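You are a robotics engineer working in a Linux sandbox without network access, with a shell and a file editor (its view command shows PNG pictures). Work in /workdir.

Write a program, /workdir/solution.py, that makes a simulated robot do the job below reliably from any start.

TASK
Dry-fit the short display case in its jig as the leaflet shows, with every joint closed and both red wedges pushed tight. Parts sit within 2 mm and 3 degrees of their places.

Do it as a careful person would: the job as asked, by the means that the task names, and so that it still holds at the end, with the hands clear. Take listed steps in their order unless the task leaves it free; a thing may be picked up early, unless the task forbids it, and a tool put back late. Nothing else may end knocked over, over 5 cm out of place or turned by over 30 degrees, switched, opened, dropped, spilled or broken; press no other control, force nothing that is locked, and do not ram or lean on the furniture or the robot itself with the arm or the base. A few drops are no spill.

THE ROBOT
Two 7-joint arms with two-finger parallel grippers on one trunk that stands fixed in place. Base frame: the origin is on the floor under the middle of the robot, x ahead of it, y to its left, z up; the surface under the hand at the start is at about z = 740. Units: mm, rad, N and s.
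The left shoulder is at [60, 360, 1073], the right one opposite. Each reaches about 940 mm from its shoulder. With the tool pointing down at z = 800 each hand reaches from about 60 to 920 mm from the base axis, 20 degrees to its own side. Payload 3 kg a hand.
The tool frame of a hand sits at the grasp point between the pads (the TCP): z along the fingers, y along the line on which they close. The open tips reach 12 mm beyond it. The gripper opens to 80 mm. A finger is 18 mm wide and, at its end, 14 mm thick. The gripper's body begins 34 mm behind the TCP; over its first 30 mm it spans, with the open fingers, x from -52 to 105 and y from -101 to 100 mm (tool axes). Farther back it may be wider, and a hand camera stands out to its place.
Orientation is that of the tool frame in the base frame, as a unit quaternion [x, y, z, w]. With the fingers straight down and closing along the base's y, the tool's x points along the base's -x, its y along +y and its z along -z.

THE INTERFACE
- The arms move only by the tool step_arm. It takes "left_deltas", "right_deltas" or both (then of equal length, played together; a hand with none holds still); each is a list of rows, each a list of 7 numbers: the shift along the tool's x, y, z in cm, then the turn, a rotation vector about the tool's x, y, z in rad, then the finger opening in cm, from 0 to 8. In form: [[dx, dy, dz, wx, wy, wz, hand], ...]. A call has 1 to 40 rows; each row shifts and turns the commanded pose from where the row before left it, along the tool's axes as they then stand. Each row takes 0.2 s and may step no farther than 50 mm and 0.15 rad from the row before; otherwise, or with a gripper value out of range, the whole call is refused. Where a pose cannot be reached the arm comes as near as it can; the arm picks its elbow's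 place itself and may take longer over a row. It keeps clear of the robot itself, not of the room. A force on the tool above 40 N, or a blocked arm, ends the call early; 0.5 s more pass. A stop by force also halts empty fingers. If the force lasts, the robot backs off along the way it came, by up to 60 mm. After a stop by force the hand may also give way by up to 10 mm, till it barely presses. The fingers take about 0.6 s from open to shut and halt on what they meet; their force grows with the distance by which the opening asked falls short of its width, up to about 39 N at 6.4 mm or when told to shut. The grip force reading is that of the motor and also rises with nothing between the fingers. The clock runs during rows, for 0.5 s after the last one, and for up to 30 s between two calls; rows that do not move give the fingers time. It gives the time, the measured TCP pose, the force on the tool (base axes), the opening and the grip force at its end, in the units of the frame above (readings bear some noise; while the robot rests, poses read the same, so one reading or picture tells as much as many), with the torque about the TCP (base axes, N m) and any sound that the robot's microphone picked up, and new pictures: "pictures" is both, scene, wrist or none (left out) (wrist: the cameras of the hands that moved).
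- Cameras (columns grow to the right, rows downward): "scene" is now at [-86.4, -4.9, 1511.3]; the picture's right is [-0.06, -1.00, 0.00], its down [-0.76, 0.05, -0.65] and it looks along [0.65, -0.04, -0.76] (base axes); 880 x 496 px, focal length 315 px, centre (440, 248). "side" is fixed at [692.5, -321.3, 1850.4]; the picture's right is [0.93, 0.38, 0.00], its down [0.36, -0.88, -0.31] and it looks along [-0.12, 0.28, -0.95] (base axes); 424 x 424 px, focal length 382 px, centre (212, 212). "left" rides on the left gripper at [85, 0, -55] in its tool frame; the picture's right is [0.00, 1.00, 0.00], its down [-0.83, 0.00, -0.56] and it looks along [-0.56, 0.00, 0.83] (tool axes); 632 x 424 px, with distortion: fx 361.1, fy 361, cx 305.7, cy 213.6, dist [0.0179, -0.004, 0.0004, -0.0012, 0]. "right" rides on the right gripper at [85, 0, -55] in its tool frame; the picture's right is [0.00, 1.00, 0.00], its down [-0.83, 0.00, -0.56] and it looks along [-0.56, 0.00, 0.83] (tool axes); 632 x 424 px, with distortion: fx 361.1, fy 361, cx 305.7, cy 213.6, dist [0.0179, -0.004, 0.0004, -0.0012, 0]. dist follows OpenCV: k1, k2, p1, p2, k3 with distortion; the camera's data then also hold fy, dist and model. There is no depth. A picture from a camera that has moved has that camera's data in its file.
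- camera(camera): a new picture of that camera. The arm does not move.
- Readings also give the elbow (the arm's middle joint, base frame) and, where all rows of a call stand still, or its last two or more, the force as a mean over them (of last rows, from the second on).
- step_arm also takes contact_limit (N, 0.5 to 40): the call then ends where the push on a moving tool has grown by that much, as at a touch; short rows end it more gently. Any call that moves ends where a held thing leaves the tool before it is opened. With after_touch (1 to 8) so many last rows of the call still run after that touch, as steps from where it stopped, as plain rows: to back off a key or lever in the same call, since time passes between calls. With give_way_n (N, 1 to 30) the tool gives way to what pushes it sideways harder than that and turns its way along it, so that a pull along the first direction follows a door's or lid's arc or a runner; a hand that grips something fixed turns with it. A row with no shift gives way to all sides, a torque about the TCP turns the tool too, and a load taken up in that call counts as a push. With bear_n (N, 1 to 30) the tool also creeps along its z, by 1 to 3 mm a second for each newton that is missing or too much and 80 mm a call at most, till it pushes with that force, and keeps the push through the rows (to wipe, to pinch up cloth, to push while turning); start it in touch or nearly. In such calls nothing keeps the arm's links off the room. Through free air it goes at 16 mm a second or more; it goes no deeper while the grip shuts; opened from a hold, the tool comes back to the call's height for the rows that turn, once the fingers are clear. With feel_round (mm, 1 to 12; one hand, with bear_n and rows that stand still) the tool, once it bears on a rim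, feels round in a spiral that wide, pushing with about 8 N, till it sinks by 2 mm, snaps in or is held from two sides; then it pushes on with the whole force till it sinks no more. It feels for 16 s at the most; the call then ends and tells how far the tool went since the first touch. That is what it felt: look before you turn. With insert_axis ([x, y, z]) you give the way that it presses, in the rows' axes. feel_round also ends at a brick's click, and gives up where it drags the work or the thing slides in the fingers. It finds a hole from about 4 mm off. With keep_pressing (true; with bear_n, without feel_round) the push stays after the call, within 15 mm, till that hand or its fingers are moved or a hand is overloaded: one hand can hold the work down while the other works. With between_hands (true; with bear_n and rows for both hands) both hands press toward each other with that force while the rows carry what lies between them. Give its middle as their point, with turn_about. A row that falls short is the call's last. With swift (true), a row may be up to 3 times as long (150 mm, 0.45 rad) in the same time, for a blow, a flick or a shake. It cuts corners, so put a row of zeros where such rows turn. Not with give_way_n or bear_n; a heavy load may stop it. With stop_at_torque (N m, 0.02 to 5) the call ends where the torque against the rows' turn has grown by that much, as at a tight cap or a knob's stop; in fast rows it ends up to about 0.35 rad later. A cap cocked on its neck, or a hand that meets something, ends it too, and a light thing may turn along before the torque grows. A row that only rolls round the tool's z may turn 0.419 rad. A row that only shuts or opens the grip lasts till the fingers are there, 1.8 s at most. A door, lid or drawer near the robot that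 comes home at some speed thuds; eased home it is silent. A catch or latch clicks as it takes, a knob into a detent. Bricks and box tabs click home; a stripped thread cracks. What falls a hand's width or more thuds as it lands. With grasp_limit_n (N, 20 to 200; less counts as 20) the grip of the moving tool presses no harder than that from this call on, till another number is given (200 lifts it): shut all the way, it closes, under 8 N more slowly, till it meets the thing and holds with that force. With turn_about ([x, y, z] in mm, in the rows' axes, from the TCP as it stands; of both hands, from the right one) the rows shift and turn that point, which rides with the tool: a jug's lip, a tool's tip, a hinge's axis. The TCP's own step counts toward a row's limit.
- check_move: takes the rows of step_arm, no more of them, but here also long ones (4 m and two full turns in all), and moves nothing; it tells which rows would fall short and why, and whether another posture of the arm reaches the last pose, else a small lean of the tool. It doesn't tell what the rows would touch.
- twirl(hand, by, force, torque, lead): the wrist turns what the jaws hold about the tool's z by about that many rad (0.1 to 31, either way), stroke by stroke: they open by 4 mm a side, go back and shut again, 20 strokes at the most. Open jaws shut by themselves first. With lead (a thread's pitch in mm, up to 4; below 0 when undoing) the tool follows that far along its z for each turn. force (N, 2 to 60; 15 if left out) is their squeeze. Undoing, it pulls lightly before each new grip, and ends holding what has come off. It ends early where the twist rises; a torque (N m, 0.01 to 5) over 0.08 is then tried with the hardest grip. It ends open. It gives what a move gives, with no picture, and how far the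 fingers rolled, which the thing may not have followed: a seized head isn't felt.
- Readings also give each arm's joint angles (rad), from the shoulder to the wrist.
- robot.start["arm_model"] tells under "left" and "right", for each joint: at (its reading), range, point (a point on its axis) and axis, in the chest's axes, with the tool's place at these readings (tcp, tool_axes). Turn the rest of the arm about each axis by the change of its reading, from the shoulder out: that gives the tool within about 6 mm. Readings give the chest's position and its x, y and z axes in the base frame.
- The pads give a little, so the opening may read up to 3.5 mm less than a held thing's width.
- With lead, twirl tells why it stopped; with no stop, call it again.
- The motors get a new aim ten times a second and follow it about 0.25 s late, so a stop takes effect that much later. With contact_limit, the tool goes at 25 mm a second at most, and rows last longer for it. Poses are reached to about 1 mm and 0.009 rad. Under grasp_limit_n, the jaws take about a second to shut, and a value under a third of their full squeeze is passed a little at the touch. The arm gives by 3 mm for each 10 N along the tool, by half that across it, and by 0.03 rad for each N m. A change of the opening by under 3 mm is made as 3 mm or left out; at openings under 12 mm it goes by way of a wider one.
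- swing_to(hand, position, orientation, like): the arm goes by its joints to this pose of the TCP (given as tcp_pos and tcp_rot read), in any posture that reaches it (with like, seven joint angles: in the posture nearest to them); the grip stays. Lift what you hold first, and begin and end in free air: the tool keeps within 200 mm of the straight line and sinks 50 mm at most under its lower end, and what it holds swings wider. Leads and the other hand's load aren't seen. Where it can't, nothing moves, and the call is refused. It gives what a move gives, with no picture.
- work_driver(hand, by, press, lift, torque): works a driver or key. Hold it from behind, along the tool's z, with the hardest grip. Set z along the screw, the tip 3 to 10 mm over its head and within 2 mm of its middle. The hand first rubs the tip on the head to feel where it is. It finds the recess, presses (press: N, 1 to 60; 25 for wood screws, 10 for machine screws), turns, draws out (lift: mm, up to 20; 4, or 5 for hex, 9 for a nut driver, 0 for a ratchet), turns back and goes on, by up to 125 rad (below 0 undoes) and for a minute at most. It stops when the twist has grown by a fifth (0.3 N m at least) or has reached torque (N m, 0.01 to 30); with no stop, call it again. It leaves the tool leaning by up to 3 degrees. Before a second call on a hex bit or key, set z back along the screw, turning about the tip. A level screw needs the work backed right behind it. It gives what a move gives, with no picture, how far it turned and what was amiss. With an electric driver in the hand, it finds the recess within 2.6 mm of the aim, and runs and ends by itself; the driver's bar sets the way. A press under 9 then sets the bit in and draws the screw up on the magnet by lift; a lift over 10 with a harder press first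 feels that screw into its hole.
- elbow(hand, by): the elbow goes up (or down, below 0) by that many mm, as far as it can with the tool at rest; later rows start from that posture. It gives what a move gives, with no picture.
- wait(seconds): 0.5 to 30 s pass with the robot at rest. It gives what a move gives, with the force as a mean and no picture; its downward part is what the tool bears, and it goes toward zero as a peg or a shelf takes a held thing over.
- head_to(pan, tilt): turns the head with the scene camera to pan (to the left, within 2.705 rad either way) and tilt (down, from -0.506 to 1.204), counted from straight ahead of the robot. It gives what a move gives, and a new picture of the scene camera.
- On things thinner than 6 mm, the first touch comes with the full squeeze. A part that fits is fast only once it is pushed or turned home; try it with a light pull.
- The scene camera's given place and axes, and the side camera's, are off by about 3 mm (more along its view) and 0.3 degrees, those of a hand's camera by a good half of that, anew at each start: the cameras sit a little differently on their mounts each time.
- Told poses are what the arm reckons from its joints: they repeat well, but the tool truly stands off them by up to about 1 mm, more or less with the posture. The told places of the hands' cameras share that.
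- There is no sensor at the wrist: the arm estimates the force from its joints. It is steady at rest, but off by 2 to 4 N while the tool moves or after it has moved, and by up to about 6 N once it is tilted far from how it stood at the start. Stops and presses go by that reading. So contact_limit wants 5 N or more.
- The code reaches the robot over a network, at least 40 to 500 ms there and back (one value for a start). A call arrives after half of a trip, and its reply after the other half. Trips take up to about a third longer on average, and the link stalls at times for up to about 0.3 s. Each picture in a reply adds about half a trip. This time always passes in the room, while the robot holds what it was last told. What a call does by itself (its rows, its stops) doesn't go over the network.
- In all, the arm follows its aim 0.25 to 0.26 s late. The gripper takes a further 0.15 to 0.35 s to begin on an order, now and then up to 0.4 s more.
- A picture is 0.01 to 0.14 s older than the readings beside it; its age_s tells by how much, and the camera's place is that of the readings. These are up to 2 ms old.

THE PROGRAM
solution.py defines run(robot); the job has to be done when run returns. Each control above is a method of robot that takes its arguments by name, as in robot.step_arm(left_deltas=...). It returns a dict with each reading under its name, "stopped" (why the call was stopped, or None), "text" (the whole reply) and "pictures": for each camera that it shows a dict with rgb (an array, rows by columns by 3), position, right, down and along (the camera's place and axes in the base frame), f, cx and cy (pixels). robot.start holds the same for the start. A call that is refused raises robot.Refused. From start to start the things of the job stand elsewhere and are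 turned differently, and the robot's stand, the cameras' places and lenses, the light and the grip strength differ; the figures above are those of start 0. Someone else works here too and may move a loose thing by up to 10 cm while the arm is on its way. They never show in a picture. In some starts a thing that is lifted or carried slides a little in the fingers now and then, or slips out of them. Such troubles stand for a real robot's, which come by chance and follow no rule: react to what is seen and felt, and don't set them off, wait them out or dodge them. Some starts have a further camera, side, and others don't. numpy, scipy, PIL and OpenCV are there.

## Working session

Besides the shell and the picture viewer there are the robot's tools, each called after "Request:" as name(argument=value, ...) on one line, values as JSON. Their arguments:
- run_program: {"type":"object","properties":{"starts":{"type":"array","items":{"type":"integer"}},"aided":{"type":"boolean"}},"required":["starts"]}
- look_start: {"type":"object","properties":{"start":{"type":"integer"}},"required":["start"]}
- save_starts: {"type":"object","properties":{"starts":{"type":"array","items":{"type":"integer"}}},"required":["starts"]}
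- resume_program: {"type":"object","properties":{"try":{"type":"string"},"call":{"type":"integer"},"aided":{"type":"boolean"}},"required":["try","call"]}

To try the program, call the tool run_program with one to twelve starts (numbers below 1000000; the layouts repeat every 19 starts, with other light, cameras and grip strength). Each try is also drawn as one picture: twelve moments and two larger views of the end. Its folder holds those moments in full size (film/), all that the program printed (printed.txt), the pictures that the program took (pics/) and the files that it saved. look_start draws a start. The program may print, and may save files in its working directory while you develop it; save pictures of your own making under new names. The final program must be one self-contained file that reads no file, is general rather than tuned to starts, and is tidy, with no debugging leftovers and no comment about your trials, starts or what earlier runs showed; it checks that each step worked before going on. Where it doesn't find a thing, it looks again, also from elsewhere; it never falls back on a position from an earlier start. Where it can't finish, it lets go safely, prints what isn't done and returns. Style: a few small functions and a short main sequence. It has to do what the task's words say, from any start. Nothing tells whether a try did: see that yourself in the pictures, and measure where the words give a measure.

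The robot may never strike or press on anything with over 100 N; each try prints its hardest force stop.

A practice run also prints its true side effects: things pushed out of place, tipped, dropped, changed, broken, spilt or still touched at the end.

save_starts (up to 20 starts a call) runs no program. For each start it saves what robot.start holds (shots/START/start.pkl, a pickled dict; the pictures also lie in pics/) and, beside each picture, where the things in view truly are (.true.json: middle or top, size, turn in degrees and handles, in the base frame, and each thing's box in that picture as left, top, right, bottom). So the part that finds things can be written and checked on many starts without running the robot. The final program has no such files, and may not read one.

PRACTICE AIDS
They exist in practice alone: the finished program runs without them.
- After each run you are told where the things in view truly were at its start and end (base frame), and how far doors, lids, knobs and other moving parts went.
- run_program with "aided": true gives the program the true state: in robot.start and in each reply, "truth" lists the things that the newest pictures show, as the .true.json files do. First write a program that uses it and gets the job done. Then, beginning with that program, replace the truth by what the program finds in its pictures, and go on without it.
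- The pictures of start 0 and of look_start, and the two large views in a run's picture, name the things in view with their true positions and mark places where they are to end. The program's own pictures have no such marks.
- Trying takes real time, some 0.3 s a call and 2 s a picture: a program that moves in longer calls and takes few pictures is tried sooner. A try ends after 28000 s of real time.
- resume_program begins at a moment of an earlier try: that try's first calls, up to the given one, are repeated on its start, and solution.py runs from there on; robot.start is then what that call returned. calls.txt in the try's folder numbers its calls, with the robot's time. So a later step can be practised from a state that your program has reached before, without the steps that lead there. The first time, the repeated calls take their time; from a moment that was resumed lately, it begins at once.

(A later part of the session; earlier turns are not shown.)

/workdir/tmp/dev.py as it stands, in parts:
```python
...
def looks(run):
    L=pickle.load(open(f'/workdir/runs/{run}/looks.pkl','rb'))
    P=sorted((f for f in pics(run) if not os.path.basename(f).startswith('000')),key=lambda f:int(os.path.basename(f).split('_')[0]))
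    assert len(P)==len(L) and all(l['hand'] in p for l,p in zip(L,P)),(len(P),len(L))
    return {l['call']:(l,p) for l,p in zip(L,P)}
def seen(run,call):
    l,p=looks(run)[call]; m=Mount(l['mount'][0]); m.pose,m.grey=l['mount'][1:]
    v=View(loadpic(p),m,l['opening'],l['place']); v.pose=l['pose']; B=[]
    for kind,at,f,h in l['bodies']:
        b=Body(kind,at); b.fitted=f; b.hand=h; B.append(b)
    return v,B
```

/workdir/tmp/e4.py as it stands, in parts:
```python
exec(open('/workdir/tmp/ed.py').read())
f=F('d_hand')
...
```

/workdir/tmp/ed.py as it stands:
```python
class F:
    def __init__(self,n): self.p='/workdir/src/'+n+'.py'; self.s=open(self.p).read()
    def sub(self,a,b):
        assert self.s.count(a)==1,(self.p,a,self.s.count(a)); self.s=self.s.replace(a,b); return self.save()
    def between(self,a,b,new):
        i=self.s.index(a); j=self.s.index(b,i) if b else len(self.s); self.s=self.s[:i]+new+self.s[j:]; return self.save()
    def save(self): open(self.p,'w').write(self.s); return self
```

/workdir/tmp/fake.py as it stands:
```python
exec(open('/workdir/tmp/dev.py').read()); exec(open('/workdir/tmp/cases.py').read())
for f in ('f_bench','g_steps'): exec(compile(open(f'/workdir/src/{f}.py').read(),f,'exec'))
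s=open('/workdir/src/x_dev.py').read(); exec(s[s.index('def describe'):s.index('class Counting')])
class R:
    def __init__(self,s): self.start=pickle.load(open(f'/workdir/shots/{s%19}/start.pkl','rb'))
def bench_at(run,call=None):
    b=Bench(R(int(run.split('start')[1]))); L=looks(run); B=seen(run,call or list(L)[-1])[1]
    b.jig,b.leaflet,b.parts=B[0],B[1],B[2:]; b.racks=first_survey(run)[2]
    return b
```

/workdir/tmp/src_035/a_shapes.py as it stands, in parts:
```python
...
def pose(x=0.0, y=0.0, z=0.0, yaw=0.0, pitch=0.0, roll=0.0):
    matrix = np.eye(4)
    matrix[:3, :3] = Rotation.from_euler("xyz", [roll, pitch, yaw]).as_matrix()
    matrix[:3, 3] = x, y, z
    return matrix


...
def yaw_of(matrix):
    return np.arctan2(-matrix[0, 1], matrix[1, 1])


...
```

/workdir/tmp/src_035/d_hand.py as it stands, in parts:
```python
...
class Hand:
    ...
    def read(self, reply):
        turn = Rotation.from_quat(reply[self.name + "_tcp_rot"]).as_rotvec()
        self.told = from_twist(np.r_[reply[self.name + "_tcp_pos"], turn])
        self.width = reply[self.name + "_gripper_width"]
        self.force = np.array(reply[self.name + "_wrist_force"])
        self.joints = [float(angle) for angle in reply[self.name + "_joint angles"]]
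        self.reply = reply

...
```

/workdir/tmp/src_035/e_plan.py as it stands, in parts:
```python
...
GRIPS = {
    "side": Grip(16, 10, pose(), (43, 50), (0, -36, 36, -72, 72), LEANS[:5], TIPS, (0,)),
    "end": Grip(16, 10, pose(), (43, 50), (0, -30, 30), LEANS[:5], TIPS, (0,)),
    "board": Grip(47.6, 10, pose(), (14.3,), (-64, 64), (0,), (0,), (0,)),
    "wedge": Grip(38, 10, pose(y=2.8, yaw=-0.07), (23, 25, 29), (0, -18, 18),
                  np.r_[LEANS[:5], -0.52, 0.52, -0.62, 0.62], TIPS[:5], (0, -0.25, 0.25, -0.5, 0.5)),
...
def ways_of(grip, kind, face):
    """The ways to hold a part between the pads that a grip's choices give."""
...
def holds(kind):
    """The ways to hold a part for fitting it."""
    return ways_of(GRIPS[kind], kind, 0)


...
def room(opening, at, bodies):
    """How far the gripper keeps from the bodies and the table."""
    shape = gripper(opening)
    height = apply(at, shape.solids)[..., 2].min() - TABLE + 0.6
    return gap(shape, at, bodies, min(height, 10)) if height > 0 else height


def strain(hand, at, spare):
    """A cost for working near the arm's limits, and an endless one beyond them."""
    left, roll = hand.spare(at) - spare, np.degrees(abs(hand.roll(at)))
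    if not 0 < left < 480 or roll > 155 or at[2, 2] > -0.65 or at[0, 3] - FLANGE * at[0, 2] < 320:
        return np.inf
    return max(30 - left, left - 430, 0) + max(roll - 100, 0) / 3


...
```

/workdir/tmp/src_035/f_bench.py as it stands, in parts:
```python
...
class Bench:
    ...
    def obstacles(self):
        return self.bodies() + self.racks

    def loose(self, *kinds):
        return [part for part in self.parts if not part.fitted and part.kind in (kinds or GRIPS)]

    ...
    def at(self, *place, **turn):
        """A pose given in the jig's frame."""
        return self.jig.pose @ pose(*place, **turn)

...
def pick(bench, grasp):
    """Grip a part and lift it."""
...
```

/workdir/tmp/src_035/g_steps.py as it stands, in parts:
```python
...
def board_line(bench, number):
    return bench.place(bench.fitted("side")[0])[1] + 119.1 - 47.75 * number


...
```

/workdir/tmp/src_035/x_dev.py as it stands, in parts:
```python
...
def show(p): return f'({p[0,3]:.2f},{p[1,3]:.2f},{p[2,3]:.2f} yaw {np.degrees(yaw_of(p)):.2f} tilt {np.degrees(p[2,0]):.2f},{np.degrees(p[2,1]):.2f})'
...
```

Request:
run_program(starts=[80,81,82,83,84,85,86,87,88,89,90,91])

```text
start 80: the program ran to its end; ended at 2332 s after 881 calls; force stops 0; side effects: none; picture: runs/035_start80/film.png
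truly, at the start (base frame, mm): grooved cherry side middle [683.0, 18.0, 766.0], turned -88.0 degrees; grooved cherry side middle [738.0, 110.0, 766.0], turned 84.0 degrees; cherry end piece middle [458.0, 245.0, 766.0], turned 97.0 degrees; red wedge middle [787.0, -302.0, 752.0], turned -100.0 degrees; cherry end piece middle [545.0, -228.0, 766.0], turned -90.0 degrees; red wedge middle [684.0, -226.0, 752.0], turned 66.0 degrees; walnut back board middle [535.0, 499.0, 759.0], turned -94.0 degrees; walnut back board middle [530.0, 421.0, 759.0], turned -94.0 degrees; walnut back board middle [524.0, 343.0, 759.0], turned -94.0 degrees; walnut back board middle [710.0, 487.0, 759.0], turned -94.0 degrees; walnut back board middle [704.0, 409.0, 759.0], turned -94.0 degrees; walnut back board middle [699.0, 331.0, 759.0], turned -94.0 degrees; short maple divider middle [550.0, -294.0, 769.0], turned -106.0 degrees; short maple divider middle [542.0, -323.0, 769.0], turned -106.0 degrees; short maple divider middle [534.0, -352.0, 769.0], turned -106.0 degrees; short maple divider middle [526.0, -381.0, 769.0], turned -106.0 degrees
truly, at the end (base frame, mm): grooved cherry side middle [612.0, 11.0, 778.0], turned -90.0 degrees; grooved cherry side middle [468.0, 11.0, 778.0], turned 90.0 degrees; cherry end piece middle [540.0, 163.0, 778.0], turned 90.0 degrees; red wedge middle [439.0, 125.0, 764.0], turned -90.0 degrees; cherry end piece middle [540.0, -141.0, 778.0], turned -90.0 degrees; red wedge middle [439.0, -73.0, 765.0], turned -90.0 degrees; walnut back board middle [540.0, -61.0, 761.0], turned -90.0 degrees; walnut back board middle [540.0, 35.0, 761.0], turned -90.0 degrees; walnut back board middle [541.0, 131.0, 761.0], turned -90.0 degrees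; walnut back board middle [540.0, -109.0, 761.0], turned -90.0 degrees; walnut back board middle [540.0, -13.0, 761.0], turned -90.0 degrees; walnut back board middle [540.0, 83.0, 761.0], turned -90.0 degrees; short maple divider middle [541.0, -98.0, 784.0], turned 90.0 degrees; short maple divider middle [541.0, 119.0, 784.0], turned -90.0 degrees; short maple divider middle [540.0, 83.0, 784.0], turned -90.0 degrees; short maple divider middle [541.0, 47.0, 784.0], turned -90.0 degrees
Trouble: dropped on purpose.
Trouble: dropped on purpose.
Trouble: dropped on purpose.
Trouble: dropped on purpose.
Trouble: dropped on purpose.

start 81: the program ran to its end; ended at 2391 s after 927 calls; force stops 0; side effects: none; picture: runs/035_start81/film.png
truly, at the start (base frame, mm): grooved cherry side middle [722.0, 77.0, 766.0], turned -89.0 degrees; grooved cherry side middle [791.0, 166.0, 766.0], turned 103.0 degrees; cherry end piece middle [632.0, 290.0, 766.0], turned 94.0 degrees; red wedge middle [807.0, -121.0, 752.0], turned 72.0 degrees; cherry end piece middle [798.0, -353.0, 766.0], turned -86.0 degrees; red wedge middle [729.0, -251.0, 752.0], turned 116.0 degrees; walnut back board middle [512.0, 539.0, 759.0], turned -91.0 degrees; walnut back board middle [510.0, 461.0, 759.0], turned -91.0 degrees; walnut back board middle [509.0, 383.0, 759.0], turned -91.0 degrees; walnut back board middle [687.0, 536.0, 759.0], turned -91.0 degrees; walnut back board middle [685.0, 458.0, 759.0], turned -91.0 degrees; walnut back board middle [684.0, 380.0, 759.0], turned -91.0 degrees; short maple divider middle [565.0, -224.0, 769.0], turned -107.0 degrees; short maple divider middle [557.0, -253.0, 769.0], turned -107.0 degrees; short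 maple divider middle [548.0, -282.0, 769.0], turned -107.0 degrees; short maple divider middle [539.0, -310.0, 769.0], turned -107.0 degrees
truly, at the end (base frame, mm): grooved cherry side middle [662.0, 60.0, 778.0], turned -90.0 degrees; grooved cherry side middle [518.0, 60.0, 778.0], turned 90.0 degrees; cherry end piece middle [590.0, 212.0, 778.0], turned 90.0 degrees; red wedge middle [489.0, -25.0, 764.0], turned -90.0 degrees; cherry end piece middle [590.0, -92.0, 778.0], turned -90.0 degrees; red wedge middle [489.0, 175.0, 764.0], turned -90.0 degrees; walnut back board middle [590.0, -10.0, 761.0], turned 90.0 degrees; walnut back board middle [590.0, 85.0, 761.0], turned -90.0 degrees; walnut back board middle [591.0, 181.0, 761.0], turned -90.0 degrees; walnut back board middle [590.0, -59.0, 761.0], turned -90.0 degrees; walnut back board middle [590.0, 38.0, 761.0], turned -90.0 degrees; walnut back board middle [590.0, 133.0, 761.0], turned -90.0 degrees; short maple divider middle [591.0, 169.0, 784.0], turned 90.0 degrees; short maple divider middle [591.0, 132.0, 784.0], turned -90.0 degrees; short maple divider middle [591.0, 97.0, 784.0], turned -90.0 degrees; short maple divider middle [591.0, 60.0, 784.0], turned -90.0 degrees
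Trouble: dropped on purpose.
Trouble: dropped on purpose.
Trouble: dropped on purpose.
Trouble: the wedge did not come down where it should.
Trouble: dropped on purpose.
Trouble: dropped on purpose.

start 82: the program ran to its end; ended at 1234 s after 379 calls; force stops 0; side effects: case back3 on the floor; picture: runs/035_start82/film.png
truly, at the start (base frame, mm): grooved cherry side middle [692.0, 134.0, 766.0], turned -82.0 degrees; grooved cherry side middle [761.0, 40.0, 766.0], turned -88.0 degrees; cherry end piece middle [630.0, 677.0, 766.0], turned 100.0 degrees; red wedge middle [659.0, -105.0, 752.0], turned 33.0 degrees; cherry end piece middle [511.0, -152.0, 766.0], turned -103.0 degrees; red wedge middle [766.0, -238.0, 752.0], turned 7.0 degrees; walnut back board middle [548.0, 528.0, 759.0], turned -84.0 degrees; walnut back board middle [556.0, 450.0, 759.0], turned -84.0 degrees; walnut back board middle [565.0, 373.0, 759.0], turned -84.0 degrees; walnut back board middle [722.0, 547.0, 759.0], turned -84.0 degrees; walnut back board middle [730.0, 469.0, 759.0], turned -84.0 degrees; walnut back board middle [739.0, 392.0, 759.0], turned -84.0 degrees; short maple divider middle [561.0, -225.0, 769.0], turned -80.0 degrees; short maple divider middle [566.0, -254.0, 769.0], turned -80.0 degrees; short maple divider middle [571.0, -284.0, 769.0], turned -80.0 degrees; short maple divider middle [576.0, -313.0, 769.0], turned -80.0 degrees
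truly, at the end (base frame, mm): grooved cherry side middle [612.0, 111.0, 778.0], turned -90.0 degrees; grooved cherry side middle [761.0, 40.0, 766.0], turned -88.0 degrees; cherry end piece middle [630.0, 677.0, 766.0], turned 100.0 degrees; red wedge middle [659.0, -105.0, 752.0], turned 33.0 degrees; cherry end piece middle [540.0, 263.0, 778.0], turned 90.0 degrees; red wedge middle [766.0, -238.0, 752.0], turned 7.0 degrees; walnut back board middle [548.0, 528.0, 759.0], turned -84.0 degrees; walnut back board middle [556.0, 450.0, 759.0], turned -84.0 degrees; walnut back board middle [722.0, 547.0, 759.0], turned -84.0 degrees; walnut back board middle [730.0, 469.0, 759.0], turned -84.0 degrees; walnut back board middle [739.0, 392.0, 759.0], turned -84.0 degrees; short maple divider middle [561.0, -225.0, 769.0], turned -80.0 degrees; short maple divider middle [566.0, -254.0, 769.0], turned -80.0 degrees; short maple divider middle [571.0, -284.0, 769.0], turned -80.0 degrees; short maple divider middle [576.0, -313.0, 769.0], turned -80.0 degrees; short maple divider middle [581.0, -343.0, 769.0], turned -80.0 degrees
Trouble: the board is not where it was put.
Trouble: one board was not found.
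Trouble: one board was not found.
Trouble: one board was not found.
Trouble: one board was not found.
Trouble: one board was not found.
Not done: the boards, the right end, the near side, the wedges, the dividers

start 83: the program ran to its end; ended at 2660 s after 985 calls; force stops 0; side effects: none; picture: runs/035_start83/film.png
truly, at the start (base frame, mm): grooved cherry side middle [630.0, 100.0, 766.0], turned -87.0 degrees; grooved cherry side middle [692.0, 68.0, 766.0], turned 93.0 degrees; cherry end piece middle [472.0, 344.0, 766.0], turned 85.0 degrees; red wedge middle [635.0, -169.0, 752.0], turned 29.0 degrees; cherry end piece middle [562.0, -369.0, 766.0], turned -177.0 degrees; red wedge middle [726.0, -297.0, 752.0], turned 142.0 degrees; walnut back board middle [504.0, 584.0, 759.0], turned -83.0 degrees; walnut back board middle [513.0, 506.0, 759.0], turned -83.0 degrees; walnut back board middle [523.0, 429.0, 759.0], turned -83.0 degrees; walnut back board middle [677.0, 605.0, 759.0], turned -83.0 degrees; walnut back board middle [687.0, 528.0, 759.0], turned -83.0 degrees; walnut back board middle [696.0, 450.0, 759.0], turned -83.0 degrees; short maple divider middle [435.0, -142.0, 769.0], turned -83.0 degrees; short maple divider middle [439.0, -172.0, 769.0], turned -83.0 degrees; short maple divider middle [443.0, -202.0, 769.0], turned -83.0 degrees; short maple divider middle [447.0, -232.0, 769.0], turned -83.0 degrees
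truly, at the end (base frame, mm): grooved cherry side middle [562.0, 110.0, 778.0], turned -90.0 degrees; grooved cherry side middle [418.0, 110.0, 778.0], turned 90.0 degrees; cherry end piece middle [490.0, 262.0, 778.0], turned 90.0 degrees; red wedge middle [389.0, 24.0, 764.0], turned -90.0 degrees; cherry end piece middle [490.0, -42.0, 778.0], turned -90.0 degrees; red wedge middle [389.0, 224.0, 764.0], turned -90.0 degrees; walnut back board middle [490.0, 39.0, 761.0], turned -90.0 degrees; walnut back board middle [491.0, 182.0, 761.0], turned -90.0 degrees; walnut back board middle [491.0, 230.0, 761.0], turned -90.0 degrees; walnut back board middle [490.0, -9.0, 761.0], turned -90.0 degrees; walnut back board middle [490.0, 87.0, 761.0], turned -90.0 degrees; walnut back board middle [490.0, 135.0, 761.0], turned -90.0 degrees; short maple divider middle [491.0, 218.0, 784.0], turned 90.0 degrees; short maple divider middle [491.0, 182.0, 784.0], turned 90.0 degrees; short maple divider middle [490.0, 146.0, 784.0], turned 90.0 degrees; short maple divider middle [491.0, 110.0, 784.0], turned 90.0 degrees
Trouble: a part slipped out of the left hand.
Trouble: dropped on purpose.
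Trouble: a part slipped out of the left hand.
Trouble: dropped on purpose.
Trouble: a part slipped out of the right hand.
Trouble: a part slipped out of the left hand.
Trouble: dropped on purpose.
Trouble: a part slipped out of the right hand.
Trouble: a part slipped out of the right hand.
Not done: the dividers

start 84: the program ran to its end; ended at 760 s after 210 calls; force stops 0; side effects: none; picture: runs/035_start84/film.png
truly, at the start (base frame, mm): grooved cherry side middle [644.0, 87.0, 766.0], turned -89.0 degrees; grooved cherry side middle [681.0, 140.0, 766.0], turned 91.0 degrees; cherry end piece middle [519.0, 656.0, 766.0], turned -81.0 degrees; red wedge middle [730.0, -168.0, 752.0], turned -129.0 degrees; cherry end piece middle [473.0, -150.0, 766.0], turned -95.0 degrees; red wedge middle [597.0, -408.0, 752.0], turned -25.0 degrees; walnut back board middle [495.0, 541.0, 759.0], turned -90.0 degrees; walnut back board middle [495.0, 463.0, 759.0], turned -90.0 degrees; walnut back board middle [496.0, 385.0, 759.0], turned -90.0 degrees; walnut back board middle [670.0, 542.0, 759.0], turned -90.0 degrees; walnut back board middle [670.0, 464.0, 759.0], turned -90.0 degrees; walnut back board middle [671.0, 386.0, 759.0], turned -90.0 degrees; short maple divider middle [450.0, -224.0, 769.0], turned -89.0 degrees; short maple divider middle [450.0, -254.0, 769.0], turned -89.0 degrees; short maple divider middle [451.0, -284.0, 769.0], turned -89.0 degrees; short maple divider middle [451.0, -314.0, 769.0], turned -89.0 degrees
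truly, at the end (base frame, mm): grooved cherry side middle [644.0, 87.0, 766.0], turned -89.0 degrees; grooved cherry side middle [681.0, 140.0, 766.0], turned 91.0 degrees; cherry end piece middle [519.0, 656.0, 766.0], turned -81.0 degrees; red wedge middle [730.0, -168.0, 752.0], turned -129.0 degrees; cherry end piece middle [473.0, -150.0, 766.0], turned -95.0 degrees; red wedge middle [597.0, -408.0, 752.0], turned -25.0 degrees; walnut back board middle [495.0, 541.0, 759.0], turned -90.0 degrees; walnut back board middle [495.0, 463.0, 759.0], turned -90.0 degrees; walnut back board middle [496.0, 385.0, 759.0], turned -90.0 degrees; walnut back board middle [670.0, 542.0, 759.0], turned -90.0 degrees; walnut back board middle [670.0, 464.0, 759.0], turned -90.0 degrees; walnut back board middle [671.0, 386.0, 759.0], turned -90.0 degrees; short maple divider middle [450.0, -224.0, 769.0], turned -89.0 degrees; short maple divider middle [450.0, -254.0, 769.0], turned -89.0 degrees; short maple divider middle [451.0, -284.0, 769.0], turned -89.0 degrees; short maple divider middle [451.0, -314.0, 769.0], turned -89.0 degrees
Trouble: one side was not found.
Trouble: one side was not found.
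Trouble: one side was not found.
Trouble: one side was not found.
Trouble: one side was not found.
Not done: the far side, the left end, the boards, the right end, the near side, the wedges, the dividers

start 85: the program ran to its end; ended at 2123 s after 916 calls; force stops 0; side effects: none; picture: runs/035_start85/film.png
truly, at the start (base frame, mm): grooved cherry side middle [781.0, -5.0, 766.0], turned -90.0 degrees; grooved cherry side middle [836.0, -123.0, 766.0], turned 88.0 degrees; cherry end piece middle [885.0, 276.0, 766.0], turned -7.0 degrees; red wedge middle [717.0, -292.0, 752.0], turned -90.0 degrees; cherry end piece middle [560.0, -219.0, 766.0], turned -100.0 degrees; red wedge middle [746.0, -461.0, 752.0], turned -174.0 degrees; walnut back board middle [561.0, 505.0, 759.0], turned -91.0 degrees; walnut back board middle [560.0, 427.0, 759.0], turned -91.0 degrees; walnut back board middle [559.0, 349.0, 759.0], turned -91.0 degrees; walnut back board middle [736.0, 502.0, 759.0], turned -91.0 degrees; walnut back board middle [735.0, 424.0, 759.0], turned -91.0 degrees; walnut back board middle [734.0, 346.0, 759.0], turned -91.0 degrees; short maple divider middle [593.0, -275.0, 769.0], turned -86.0 degrees; short maple divider middle [595.0, -305.0, 769.0], turned -86.0 degrees; short maple divider middle [597.0, -334.0, 769.0], turned -86.0 degrees; short maple divider middle [599.0, -364.0, 769.0], turned -86.0 degrees
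truly, at the end (base frame, mm): grooved cherry side middle [712.0, 10.0, 778.0], turned -90.0 degrees; grooved cherry side middle [568.0, 10.0, 778.0], turned 90.0 degrees; cherry end piece middle [640.0, -142.0, 778.0], turned -90.0 degrees; red wedge middle [539.0, 125.0, 764.0], turned -90.0 degrees; cherry end piece middle [640.0, 162.0, 778.0], turned 90.0 degrees; red wedge middle [539.0, -75.0, 764.0], turned -90.0 degrees; walnut back board middle [641.0, -61.0, 761.0], turned -90.0 degrees; walnut back board middle [641.0, 34.0, 761.0], turned -90.0 degrees; walnut back board middle [641.0, 130.0, 761.0], turned -90.0 degrees; walnut back board middle [641.0, -109.0, 761.0], turned 90.0 degrees; walnut back board middle [641.0, -13.0, 761.0], turned -90.0 degrees; walnut back board middle [641.0, 82.0, 761.0], turned -90.0 degrees; short maple divider middle [640.0, 119.0, 784.0], turned -90.0 degrees; short maple divider middle [642.0, 98.0, 807.0], turned -1.0 degrees; short maple divider middle [597.0, -334.0, 769.0], turned -86.0 degrees; short maple divider middle [599.0, -364.0, 769.0], turned -86.0 degrees
Trouble: dropped on purpose.
Trouble: no board can be brought to its place.
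Trouble: no board can be brought to its place.
Trouble: dropped on purpose.
Trouble: a divider is not down in its housings.
Trouble: a divider is not down in its housings.
Trouble: a divider is not down in its housings.
Trouble: a divider is not down in its housings.
Not done: the dividers

start 86: the program ran to its end; ended at 3007 s after 990 calls; force stops 0; side effects: none; picture: runs/035_start86/film.png
truly, at the start (base frame, mm): grooved cherry side middle [723.0, 131.0, 766.0], turned -92.0 degrees; grooved cherry side middle [794.0, 125.0, 766.0], turned 96.0 degrees; cherry end piece middle [583.0, 338.0, 766.0], turned 87.0 degrees; red wedge middle [736.0, -197.0, 752.0], turned 3.0 degrees; cherry end piece middle [535.0, -109.0, 766.0], turned -87.0 degrees; red wedge middle [666.0, -377.0, 752.0], turned 28.0 degrees; walnut back board middle [529.0, 610.0, 759.0], turned -103.0 degrees; walnut back board middle [512.0, 534.0, 759.0], turned -103.0 degrees; walnut back board middle [494.0, 458.0, 759.0], turned -103.0 degrees; walnut back board middle [700.0, 571.0, 759.0], turned -103.0 degrees; walnut back board middle [682.0, 495.0, 759.0], turned -103.0 degrees; walnut back board middle [665.0, 419.0, 759.0], turned -103.0 degrees; short maple divider middle [510.0, -168.0, 769.0], turned -82.0 degrees; short maple divider middle [514.0, -198.0, 769.0], turned -82.0 degrees; short maple divider middle [518.0, -228.0, 769.0], turned -82.0 degrees; short maple divider middle [522.0, -257.0, 769.0], turned -82.0 degrees
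truly, at the end (base frame, mm): grooved cherry side middle [662.0, 111.0, 778.0], turned -90.0 degrees; grooved cherry side middle [518.0, 111.0, 778.0], turned 90.0 degrees; cherry end piece middle [590.0, 263.0, 778.0], turned 90.0 degrees; red wedge middle [489.0, 225.0, 764.0], turned -90.0 degrees; cherry end piece middle [590.0, -41.0, 778.0], turned -90.0 degrees; red wedge middle [489.0, 25.0, 764.0], turned -90.0 degrees; walnut back board middle [590.0, -9.0, 761.0], turned -90.0 degrees; walnut back board middle [590.0, 87.0, 761.0], turned -90.0 degrees; walnut back board middle [590.0, 183.0, 761.0], turned -90.0 degrees; walnut back board middle [590.0, 39.0, 761.0], turned -90.0 degrees; walnut back board middle [590.0, 135.0, 761.0], turned -90.0 degrees; walnut back board middle [590.0, 230.0, 761.0], turned -90.0 degrees; short maple divider middle [591.0, 218.0, 784.0], turned 90.0 degrees; short maple divider middle [590.0, 183.0, 784.0], turned -90.0 degrees; short maple divider middle [591.0, 147.0, 784.0], turned 90.0 degrees; short maple divider middle [591.0, 110.0, 784.0], turned -90.0 degrees
Trouble: dropped on purpose.
Trouble: dropped on purpose.
Trouble: a part slipped out of the left hand.
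Trouble: dropped on purpose.
Trouble: the divider is no longer where it was.
Trouble: dropped on purpose.

start 87: the program ran to its end; ended at 2354 s after 876 calls; force stops 0; side effects: none; picture: runs/035_start87/film.png
truly, at the start (base frame, mm): grooved cherry side middle [830.0, -116.0, 766.0], turned -97.0 degrees; grooved cherry side middle [765.0, 82.0, 766.0], turned 91.0 degrees; cherry end piece middle [506.0, 284.0, 766.0], turned 92.0 degrees; red wedge middle [742.0, -181.0, 752.0], turned -73.0 degrees; cherry end piece middle [544.0, -181.0, 766.0], turned -96.0 degrees; red wedge middle [694.0, -332.0, 752.0], turned 19.0 degrees; walnut back board middle [586.0, 514.0, 759.0], turned -79.0 degrees; walnut back board middle [601.0, 438.0, 759.0], turned -79.0 degrees; walnut back board middle [616.0, 361.0, 759.0], turned -79.0 degrees; walnut back board middle [758.0, 548.0, 759.0], turned -79.0 degrees; walnut back board middle [773.0, 471.0, 759.0], turned -79.0 degrees; walnut back board middle [788.0, 395.0, 759.0], turned -79.0 degrees; short maple divider middle [537.0, -265.0, 769.0], turned -82.0 degrees; short maple divider middle [541.0, -295.0, 769.0], turned -82.0 degrees; short maple divider middle [546.0, -324.0, 769.0], turned -82.0 degrees; short maple divider middle [550.0, -354.0, 769.0], turned -82.0 degrees
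truly, at the end (base frame, mm): grooved cherry side middle [662.0, 60.0, 778.0], turned -90.0 degrees; grooved cherry side middle [518.0, 60.0, 778.0], turned 90.0 degrees; cherry end piece middle [590.0, 212.0, 778.0], turned 90.0 degrees; red wedge middle [489.0, 175.0, 764.0], turned -90.0 degrees; cherry end piece middle [590.0, -92.0, 778.0], turned -90.0 degrees; red wedge middle [489.0, -25.0, 764.0], turned -90.0 degrees; walnut back board middle [590.0, 37.0, 761.0], turned -90.0 degrees; walnut back board middle [590.0, 133.0, 761.0], turned -90.0 degrees; walnut back board middle [590.0, 180.0, 761.0], turned -90.0 degrees; walnut back board middle [590.0, -58.0, 761.0], turned -90.0 degrees; walnut back board middle [590.0, -10.0, 761.0], turned -90.0 degrees; walnut back board middle [590.0, 85.0, 761.0], turned -90.0 degrees; short maple divider middle [591.0, 168.0, 784.0], turned -90.0 degrees; short maple divider middle [590.0, 133.0, 784.0], turned -90.0 degrees; short maple divider middle [591.0, 96.0, 784.0], turned -90.0 degrees; short maple divider middle [591.0, 60.0, 784.0], turned -90.0 degrees
Trouble: a part slipped out of the right hand.
Trouble: dropped on purpose.
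Trouble: dropped on purpose.
Trouble: a part slipped out of the left hand.
Trouble: dropped on purpose.

start 88: the program ran to its end; ended at 3082 s after 1147 calls; force stops 0; side effects: none; picture: runs/035_start88/film.png
truly, at the start (base frame, mm): grooved cherry side middle [786.0, 100.0, 766.0], turned 81.0 degrees; grooved cherry side middle [856.0, 368.0, 766.0], turned -91.0 degrees; cherry end piece middle [624.0, 347.0, 766.0], turned 89.0 degrees; red wedge middle [825.0, -157.0, 752.0], turned -14.0 degrees; cherry end piece middle [853.0, -268.0, 766.0], turned -139.0 degrees; red wedge middle [526.0, -252.0, 752.0], turned -149.0 degrees; walnut back board middle [569.0, 571.0, 759.0], turned -93.0 degrees; walnut back board middle [565.0, 493.0, 759.0], turned -93.0 degrees; walnut back board middle [561.0, 415.0, 759.0], turned -93.0 degrees; walnut back board middle [743.0, 563.0, 759.0], turned -93.0 degrees; walnut back board middle [740.0, 485.0, 759.0], turned -93.0 degrees; walnut back board middle [736.0, 407.0, 759.0], turned -93.0 degrees; short maple divider middle [667.0, -123.0, 769.0], turned -90.0 degrees; short maple divider middle [667.0, -153.0, 769.0], turned -90.0 degrees; short maple divider middle [667.0, -183.0, 769.0], turned -90.0 degrees; short maple divider middle [667.0, -213.0, 769.0], turned -90.0 degrees
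truly, at the end (base frame, mm): grooved cherry side middle [568.0, 111.0, 778.0], turned 90.0 degrees; grooved cherry side middle [712.0, 111.0, 778.0], turned -90.0 degrees; cherry end piece middle [640.0, 263.0, 778.0], turned 90.0 degrees; red wedge middle [539.0, 26.0, 764.0], turned -90.0 degrees; cherry end piece middle [640.0, -41.0, 778.0], turned -90.0 degrees; red wedge middle [539.0, 225.0, 764.0], turned -90.0 degrees; walnut back board middle [640.0, 40.0, 761.0], turned -90.0 degrees; walnut back board middle [640.0, 135.0, 761.0], turned -90.0 degrees; walnut back board middle [640.0, 231.0, 761.0], turned -90.0 degrees; walnut back board middle [640.0, -8.0, 761.0], turned -90.0 degrees; walnut back board middle [640.0, 88.0, 761.0], turned -90.0 degrees; walnut back board middle [640.0, 183.0, 761.0], turned -90.0 degrees; short maple divider middle [641.0, 219.0, 784.0], turned -90.0 degrees; short maple divider middle [641.0, 183.0, 784.0], turned -90.0 degrees; short maple divider middle [641.0, 147.0, 784.0], turned -90.0 degrees; short maple divider middle [641.0, 111.0, 784.0], turned -90.0 degrees
Trouble: dropped on purpose.
Trouble: dropped on purpose.
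Trouble: the wedge was not between the fingers.
Trouble: a part slipped out of the right hand.
Trouble: the wedge is not where it was put.
Trouble: dropped on purpose.
Trouble: dropped on purpose.
Trouble: a part slipped out of the left hand.
Trouble: dropped on purpose.
Trouble: dropped on purpose.

start 89: the program ran to its end; ended at 2820 s after 982 calls; force stops 0; side effects: none; picture: runs/035_start89/film.png
truly, at the start (base frame, mm): grooved cherry side middle [729.0, -58.0, 766.0], turned -93.0 degrees; grooved cherry side middle [777.0, 35.0, 766.0], turned 90.0 degrees; cherry end piece middle [525.0, 300.0, 766.0], turned 85.0 degrees; red wedge middle [832.0, -253.0, 752.0], turned 110.0 degrees; cherry end piece middle [804.0, -363.0, 766.0], turned -85.0 degrees; red wedge middle [701.0, -489.0, 752.0], turned 0.0 degrees; walnut back board middle [591.0, 562.0, 759.0], turned -96.0 degrees; walnut back board middle [583.0, 485.0, 759.0], turned -96.0 degrees; walnut back board middle [576.0, 407.0, 759.0], turned -96.0 degrees; walnut back board middle [765.0, 545.0, 759.0], turned -96.0 degrees; walnut back board middle [758.0, 468.0, 759.0], turned -96.0 degrees; walnut back board middle [750.0, 390.0, 759.0], turned -96.0 degrees; short maple divider middle [526.0, -273.0, 769.0], turned -76.0 degrees; short maple divider middle [534.0, -302.0, 769.0], turned -76.0 degrees; short maple divider middle [541.0, -332.0, 769.0], turned -76.0 degrees; short maple divider middle [548.0, -361.0, 769.0], turned -76.0 degrees
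truly, at the end (base frame, mm): grooved cherry side middle [662.0, 61.0, 778.0], turned -90.0 degrees; grooved cherry side middle [518.0, 61.0, 778.0], turned 90.0 degrees; cherry end piece middle [590.0, 213.0, 778.0], turned 90.0 degrees; red wedge middle [489.0, -24.0, 764.0], turned -90.0 degrees; cherry end piece middle [590.0, -91.0, 778.0], turned -90.0 degrees; red wedge middle [489.0, 176.0, 765.0], turned -90.0 degrees; walnut back board middle [590.0, -10.0, 761.0], turned -90.0 degrees; walnut back board middle [590.0, 85.0, 761.0], turned -90.0 degrees; walnut back board middle [591.0, 181.0, 761.0], turned -90.0 degrees; walnut back board middle [590.0, -58.0, 761.0], turned -90.0 degrees; walnut back board middle [590.0, 38.0, 761.0], turned -90.0 degrees; walnut back board middle [590.0, 133.0, 761.0], turned -90.0 degrees; short maple divider middle [591.0, 169.0, 784.0], turned -90.0 degrees; short maple divider middle [590.0, 133.0, 784.0], turned -90.0 degrees; short maple divider middle [591.0, -47.0, 784.0], turned 90.0 degrees; short maple divider middle [591.0, 97.0, 784.0], turned -90.0 degrees
Trouble: dropped on purpose.
Trouble: dropped on purpose.
Trouble: dropped on purpose.
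Trouble: dropped on purpose.
Trouble: dropped on purpose.
Trouble: dropped on purpose.

start 90: the program ran to its end; ended at 1681 s after 675 calls; force stops 0; side effects: none; picture: runs/035_start90/film.png
truly, at the start (base frame, mm): grooved cherry side middle [726.0, 78.0, 766.0], turned -90.0 degrees; grooved cherry side middle [773.0, 47.0, 766.0], turned -93.0 degrees; cherry end piece middle [731.0, 287.0, 766.0], turned 86.0 degrees; red wedge middle [723.0, -193.0, 752.0], turned 22.0 degrees; cherry end piece middle [690.0, -457.0, 766.0], turned 14.0 degrees; red wedge middle [839.0, -234.0, 752.0], turned -98.0 degrees; walnut back board middle [585.0, 547.0, 759.0], turned -95.0 degrees; walnut back board middle [578.0, 469.0, 759.0], turned -95.0 degrees; walnut back board middle [571.0, 391.0, 759.0], turned -95.0 degrees; walnut back board middle [759.0, 531.0, 759.0], turned -95.0 degrees; walnut back board middle [752.0, 453.0, 759.0], turned -95.0 degrees; walnut back board middle [745.0, 376.0, 759.0], turned -95.0 degrees; short maple divider middle [518.0, -280.0, 769.0], turned -75.0 degrees; short maple divider middle [526.0, -309.0, 769.0], turned -75.0 degrees; short maple divider middle [534.0, -338.0, 769.0], turned -75.0 degrees; short maple divider middle [541.0, -367.0, 769.0], turned -75.0 degrees
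truly, at the end (base frame, mm): grooved cherry side middle [662.0, 61.0, 778.0], turned -90.0 degrees; grooved cherry side middle [518.0, 61.0, 778.0], turned 90.0 degrees; cherry end piece middle [590.0, 213.0, 778.0], turned 90.0 degrees; red wedge middle [489.0, 175.0, 764.0], turned -90.0 degrees; cherry end piece middle [590.0, -91.0, 778.0], turned -90.0 degrees; red wedge middle [489.0, -25.0, 764.0], turned -90.0 degrees; walnut back board middle [591.0, 37.0, 761.0], turned -90.0 degrees; walnut back board middle [591.0, 133.0, 761.0], turned -90.0 degrees; walnut back board middle [591.0, 180.0, 761.0], turned -90.0 degrees; walnut back board middle [591.0, -10.0, 761.0], turned -90.0 degrees; walnut back board middle [591.0, 85.0, 761.0], turned -90.0 degrees; walnut back board middle [591.0, -58.0, 761.0], turned 90.0 degrees; short maple divider middle [591.0, 169.0, 784.0], turned -90.0 degrees; short maple divider middle [590.0, 133.0, 784.0], turned -90.0 degrees; short maple divider middle [591.0, 97.0, 784.0], turned -90.0 degrees; short maple divider middle [590.0, 61.0, 784.0], turned -90.0 degrees
Trouble: dropped on purpose.
Trouble: dropped on purpose.

start 91: the program ran to its end; ended at 1792 s after 658 calls; force stops 0; side effects: none; picture: runs/035_start91/film.png
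truly, at the start (base frame, mm): grooved cherry side middle [429.0, -33.0, 766.0], turned -92.0 degrees; grooved cherry side middle [784.0, -13.0, 766.0], turned 93.0 degrees; cherry end piece middle [617.0, 334.0, 766.0], turned 94.0 degrees; red wedge middle [740.0, -237.0, 752.0], turned 136.0 degrees; cherry end piece middle [556.0, -137.0, 766.0], turned -85.0 degrees; red wedge middle [713.0, -366.0, 752.0], turned -87.0 degrees; walnut back board middle [572.0, 616.0, 759.0], turned -105.0 degrees; walnut back board middle [553.0, 541.0, 759.0], turned -105.0 degrees; walnut back board middle [533.0, 465.0, 759.0], turned -105.0 degrees; walnut back board middle [742.0, 572.0, 759.0], turned -105.0 degrees; walnut back board middle [722.0, 497.0, 759.0], turned -105.0 degrees; walnut back board middle [702.0, 421.0, 759.0], turned -105.0 degrees; short maple divider middle [546.0, -184.0, 769.0], turned -87.0 degrees; short maple divider middle [547.0, -214.0, 769.0], turned -87.0 degrees; short maple divider middle [549.0, -244.0, 769.0], turned -87.0 degrees; short maple divider middle [550.0, -274.0, 769.0], turned -87.0 degrees
truly, at the end (base frame, mm): grooved cherry side middle [662.0, 111.0, 778.0], turned -90.0 degrees; grooved cherry side middle [518.0, 111.0, 778.0], turned 90.0 degrees; cherry end piece middle [590.0, 263.0, 778.0], turned 90.0 degrees; red wedge middle [489.0, 26.0, 764.0], turned -90.0 degrees; cherry end piece middle [590.0, -41.0, 778.0], turned -90.0 degrees; red wedge middle [489.0, 225.0, 764.0], turned -90.0 degrees; walnut back board middle [591.0, -8.0, 761.0], turned -90.0 degrees; walnut back board middle [591.0, 87.0, 761.0], turned -90.0 degrees; walnut back board middle [591.0, 183.0, 761.0], turned -90.0 degrees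; walnut back board middle [591.0, 40.0, 761.0], turned -90.0 degrees; walnut back board middle [591.0, 135.0, 761.0], turned -90.0 degrees; walnut back board middle [591.0, 230.0, 761.0], turned -90.0 degrees; short maple divider middle [591.0, 219.0, 784.0], turned -90.0 degrees; short maple divider middle [591.0, 183.0, 784.0], turned -90.0 degrees; short maple divider middle [590.0, 147.0, 784.0], turned -90.0 degrees; short maple divider middle [591.0, 111.0, 784.0], turned -90.0 degrees
Trouble: dropped on purpose.
Trouble: dropped on purpose.
```

```bash
cd /workdir; echo 82; awk '{n=substr($1,2)+0} n>=80 && n<=135' runs/035_start82/log.txt | cut -c1-190 | head -50; echo; echo 84; cut -c1-190 runs/035_start84/log.txt | head -30
```

```text
82
c81   push side 1 True -2.24 -> 0.97 of 4 [ 2.8 -8.5  2.3] left
c86   measured side (71.89,0.28,-0.32 yaw -90.06 tilt -0.02,0.12) 0.85
c86   measured end (0.19,152.31,-0.13 yaw -0.15 tilt 0.14,0.03) 0.82
c86 == 2 the boards t = 217.7
c88 sight board left 27 (f0 x64 z14 p0 t0 o58 yaw 6) (564.45,372.67,756.03 yaw 6.21 tilt -0.01,-0.06) 0.96 moved [0.66 0.05 0.01 -0.00 0.02 0.02]
c92   gripped 46.5 [1.5 0.5 0.6] [0.05 0.30 -0.38 -0.29 -0.02 -0.10]
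c95 anchor [0.60 -0.05 0.06 -0.02 0.00 0.01]
c95   gauge 1.0 [-0.00 0.01 0.27 0.01 -0.02 0.03] (63.95,0.05,14.93 yaw 0.03 tilt 0.00,0.01)
c96   lead True [0.04 0.32 1.46] 0.10 0.14 -0.22] [ 3.4 -0.4  4.6]
c97   lead True [-0.09  0.25  1.69] 0.22 0.25 -0.22] [1.7 0.4 5. ]
c101   measured board (-133.76,92.50,6.02 yaw -0.04 tilt -0.22,0.23) 0.23
c101 TROUBLE the board is not where it was put []
c131   still there? board True (405.85,202.61,758.02 yaw 0.03 tilt -0.20,0.25) 0.2 6.8
c131   hunted board [830.89  -8.45 810.36] 800
c131   seek board [830.89  -8.45]

84
c39 calibrated 16 (490.12,109.77,752.58 yaw 0.12 tilt -0.01,0.01) [np.float64(0.97), np.float64(0.97), np.float64(0.94), np.float64(0.91), np.float64(0.94), np.float64(0.9)]
c39   hunted side [657.98 153.37 769.18] 7356
c39   seek side [657.98 153.37]
c51   hunted side [681.52 136.35 765.44] 15873
c51   fallen side (681.68,139.67,740.43 yaw 90.68 tilt -0.07,-0.29) 0.92
c51   settled (681.55,139.70,741.26 yaw 90.68 tilt -0.00,-0.00)
c51   hunted side [676.89 151.52 769.8 ] 19101
c51   seek side [676.89 151.52]
c64   hunted side [680.2  141.97 763.59] 20280
c64   fallen side (681.40,139.59,740.63 yaw 90.65 tilt -0.10,-0.64) 0.9
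c64 TROUBLE one side was not found []
c90   hunted side [810.08 132.28 769.18] 490
c90   seek side [810.08 132.28]
c95   hunted side [790.38 108.73 804.51] 1009
c95   fallen side (769.00,131.13,803.30 yaw 84.27 tilt -1.52,48.52) 0.49
c95 TROUBLE one side was not found []
c121   hunted side [684.13 213.37 769.05] 6545
c121   seek side [684.13 213.37]
c134   hunted side [680.13 139.6  763.25] 13250
c134   fallen side (681.63,139.89,740.03 yaw 90.74 tilt 0.24,-0.25) 0.87
c134 TROUBLE one side was not found []
c161   hunted side [786.63 124.29 811.92] 265
c161   seek side [786.63 124.29]
c166   hunted side [783.65 147.23 865.65] 1069
c166   fallen side (770.94,149.85,842.65 yaw 63.06 tilt -18.28,27.55) 0.32
c166 TROUBLE one side was not found []
c192   hunted side [641.27  83.09 773.59] 2876
c192   seek side [641.27  83.09]
c204   unwind left [ 2.    0.74 -2.54  2.61  0.42  1.21 -0.83] [ 379.3  519.4 1079.9]
c205   unwound [ 0.05 -0.68 -0.46  2.62 -0.31  1.17 -0.2 ] [ 380.   520.3 1080.3] None
```

```bash
cd /workdir; cat > tmp/t37.py <<'E'
exec(open('/workdir/tmp/fake.py').read())
b=bench_at('035_start82',86)
print(show(b.jig.pose)); 
for p in b.obstacles(): print(p.kind,show(p.pose))
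goal=b.at(-13,board_line(b,0)-33,6)
for part in b.loose('board')[:]:
  others=[o for o in b.obstacles() if o is not part]
  if abs(part.pose[1,3]-372)>5 or part.pose[0,3]>600: continue
  for way in holds('board'):
    h=b.hands[0]
    print(way.hold[0,3].round(),round(yaw_of(way.hold),2),'pick',way.pick[0,3],round(strain(h,part.pose@way.pick,6),2),round(strain(h,goal@way.hold,14),2),round(room(way.opening,part.pose@way.pick,others),2),round(room(56,goal@way.hold,others),2))
E
python tmp/t37.py; grep -h "sight board" runs/0{26,33,35}_*/log.txt | grep -o "(f0 x[-0-9]* " | sort | uniq -c
```

```text
(539.72,110.26,752.00 yaw 0.07 tilt 0.02,0.02)
jig (539.72,110.26,752.00 yaw 0.07 tilt 0.02,0.02)
leaflet (808.41,84.54,741.18 yaw -0.06 tilt 0.26,0.07)
side (760.98,40.48,739.87 yaw -87.60 tilt 0.00,0.26)
end (629.73,677.55,739.64 yaw 10.26 tilt -0.01,0.09)
board (721.43,546.98,755.47 yaw 6.18 tilt 0.01,-0.05)
board (738.14,391.51,755.50 yaw 6.21 tilt -0.02,-0.02)
board (563.80,372.55,756.02 yaw 6.18 tilt 0.01,-0.06)
board (729.92,469.04,755.20 yaw 6.20 tilt 0.01,0.06)
board (555.69,450.18,755.53 yaw 6.22 tilt 0.04,0.03)
board (547.50,528.12,755.24 yaw 6.18 tilt 0.00,-0.06)
wedge (766.35,-237.28,739.81 yaw 6.31 tilt -0.01,-0.01)
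wedge (659.19,-104.70,739.63 yaw 32.59 tilt 0.02,-0.06)
divider (571.30,-283.14,749.28 yaw 9.54 tilt -0.01,-0.05)
divider (591.34,-401.38,749.00 yaw 9.53 tilt -0.03,0.03)
divider (566.14,-253.50,749.36 yaw 9.51 tilt -0.03,0.03)
divider (561.08,-224.10,749.45 yaw 9.51 tilt -0.02,0.03)
divider (576.25,-312.77,749.38 yaw 9.50 tilt -0.02,-0.03)
divider (586.37,-371.98,749.11 yaw 9.65 tilt -0.00,-0.05)
divider (581.30,-342.33,749.22 yaw 9.51 tilt -0.02,-0.05)
side (612.19,108.11,751.69 yaw -89.92 tilt -0.08,0.18)
end (540.29,259.39,751.95 yaw 0.01 tilt 0.16,0.21)
board rack (642.74,459.73,740.00 yaw 6.19 tilt 0.00,0.00)
divider rack (576.26,-312.74,740.00 yaw 9.51 tilt 0.00,0.00)
-64.0 -0.0 pick -64.0 0.0 0.0 0.47 2.15
64.0 3.14 pick -64.0 0.0 5.86 0.47 2.03
-64.0 3.14 pick -64.0 9.85 4.18 0.47 2.15
64.0 -0.0 pick -64.0 9.85 0.0 0.47 2.03
64.0 -0.0 pick 64.0 0.0 0.0 5.61 2.03
-64.0 3.14 pick 64.0 0.0 4.18 5.61 2.15
64.0 3.14 pick 64.0 10.26 5.86 5.61 2.03
-64.0 -0.0 pick 64.0 10.26 0.0 5.61 2.15
      1 (f0 x-56 
    232 (f0 x-64 
     19 (f0 x0 
      1 (f0 x64 
```

```bash
cd /workdir; python - <<'E'
exec(open('tmp/ed.py').read())
f=F('e_plan')
f.sub('''    """The ways to hold a part for fitting it."""
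    return ways_of(GRIPS[kind], kind, 0)
''','''    """The ways to hold a part for fitting it; a board goes in with the fingers at its near end."""
    return [way for way in ways_of(GRIPS[kind], kind, 0) if kind != "board" or way.hold[0, 3] < 0]
''')
E
sed -n 1,20p tmp/cases.py; sed -n 54,75p tmp/dev.py; cat > tmp/t38.py <<'E'
exec(open('/workdir/tmp/fake.py').read())
run='035_start84'
L=looks(run); C=[c for c in L if c<=39]; print(C)
v,B=seen(run,41); print([(b.kind,show(b.pose)) for b in B if b.kind in('jig','leaflet','side','end','wedge')])
E
python tmp/t38.py
```

```text
import re
def first_survey(run):
    L=looks(run); T=open(f'runs/{run}/log.txt').read()
    c=list(L)[17]; later=[q for q in L if q>c]
    s=int(re.search(r'^c(\d+) sight',T,re.M)[1]); B=seen(run,s)[1]
    racks=[rack_under([b for b in B if b.kind==k]) for k in REVERSIBLE]
    mounts={}
    for q in later:
        mounts.setdefault(L[q][0]['hand'],L[q][0]['mount'])
    V=[]
    for q in [q for q in L if q<=c]:
        v=seen(run,q)[0]
        if L[q][0]['hand'] in mounts and mounts[L[q][0]['hand']][2] is not None: v.mount.pose,v.mount.grey=mounts[L[q][0]['hand']][1:]; V.append(v)
    return V,B,racks
def seeks(run):
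    T=open(f'runs/{run}/log.txt').read(); L=looks(run)
    for c0,kind,x,y,c1,old in re.findall(r"^c(\d+) +seek (\w+) \[ *([-\d.]+) +([-\d.]+) *\].*?^c(\d+) +fallen \w+ (.*?)$",T,re.M|re.S):
        c0,c1=int(c0),int(c1)
        yield c0,c1,kind,np.array([float(x),float(y)]),old,[q for q in L if q<=c0][-12:],[q for q in L if c0<q<=c1]
def show_evidence(study,e):

@lru_cache(None)
def looks(run):
    L=pickle.load(open(f'/workdir/runs/{run}/looks.pkl','rb'))
    P=sorted((f for f in pics(run) if not os.path.basename(f).startswith('000')),key=lambda f:int(os.path.basename(f).split('_')[0]))
    assert len(P)==len(L) and all(l['hand'] in p for l,p in zip(L,P)),(len(P),len(L))
    return {l['call']:(l,p) for l,p in zip(L,P)}
def seen(run,call):
    l,p=looks(run)[call]; m=Mount(l['mount'][0]); m.pose,m.grey=l['mount'][1:]
    v=View(loadpic(p),m,l['opening'],l['place']); v.pose=l['pose']; B=[]
    for kind,at,f,h in l['bodies']:
        b=Body(kind,at); b.fitted=f; b.hand=h; B.append(b)
    return v,B
[3, 5, 7, 9, 11, 13, 16, 18, 20, 22, 24, 26, 28, 30, 32, 35, 37, 39]
[('jig', '(490.12,109.77,752.58 yaw 0.12 tilt -0.01,0.01)'), ('leaflet', '(766.74,122.71,741.03 yaw -2.90 tilt 0.22,-0.05)'), ('end', '(517.58,655.69,740.01 yaw -171.17 tilt 0.04,0.01)'), ('end', '(473.50,-149.73,741.36 yaw 174.71 tilt 0.09,0.06)'), ('wedge', '(596.94,-407.80,740.95 yaw -25.29 tilt -0.01,0.03)'), ('wedge', '(728.12,-168.48,740.28 yaw -128.50 tilt 0.04,0.06)')]
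```

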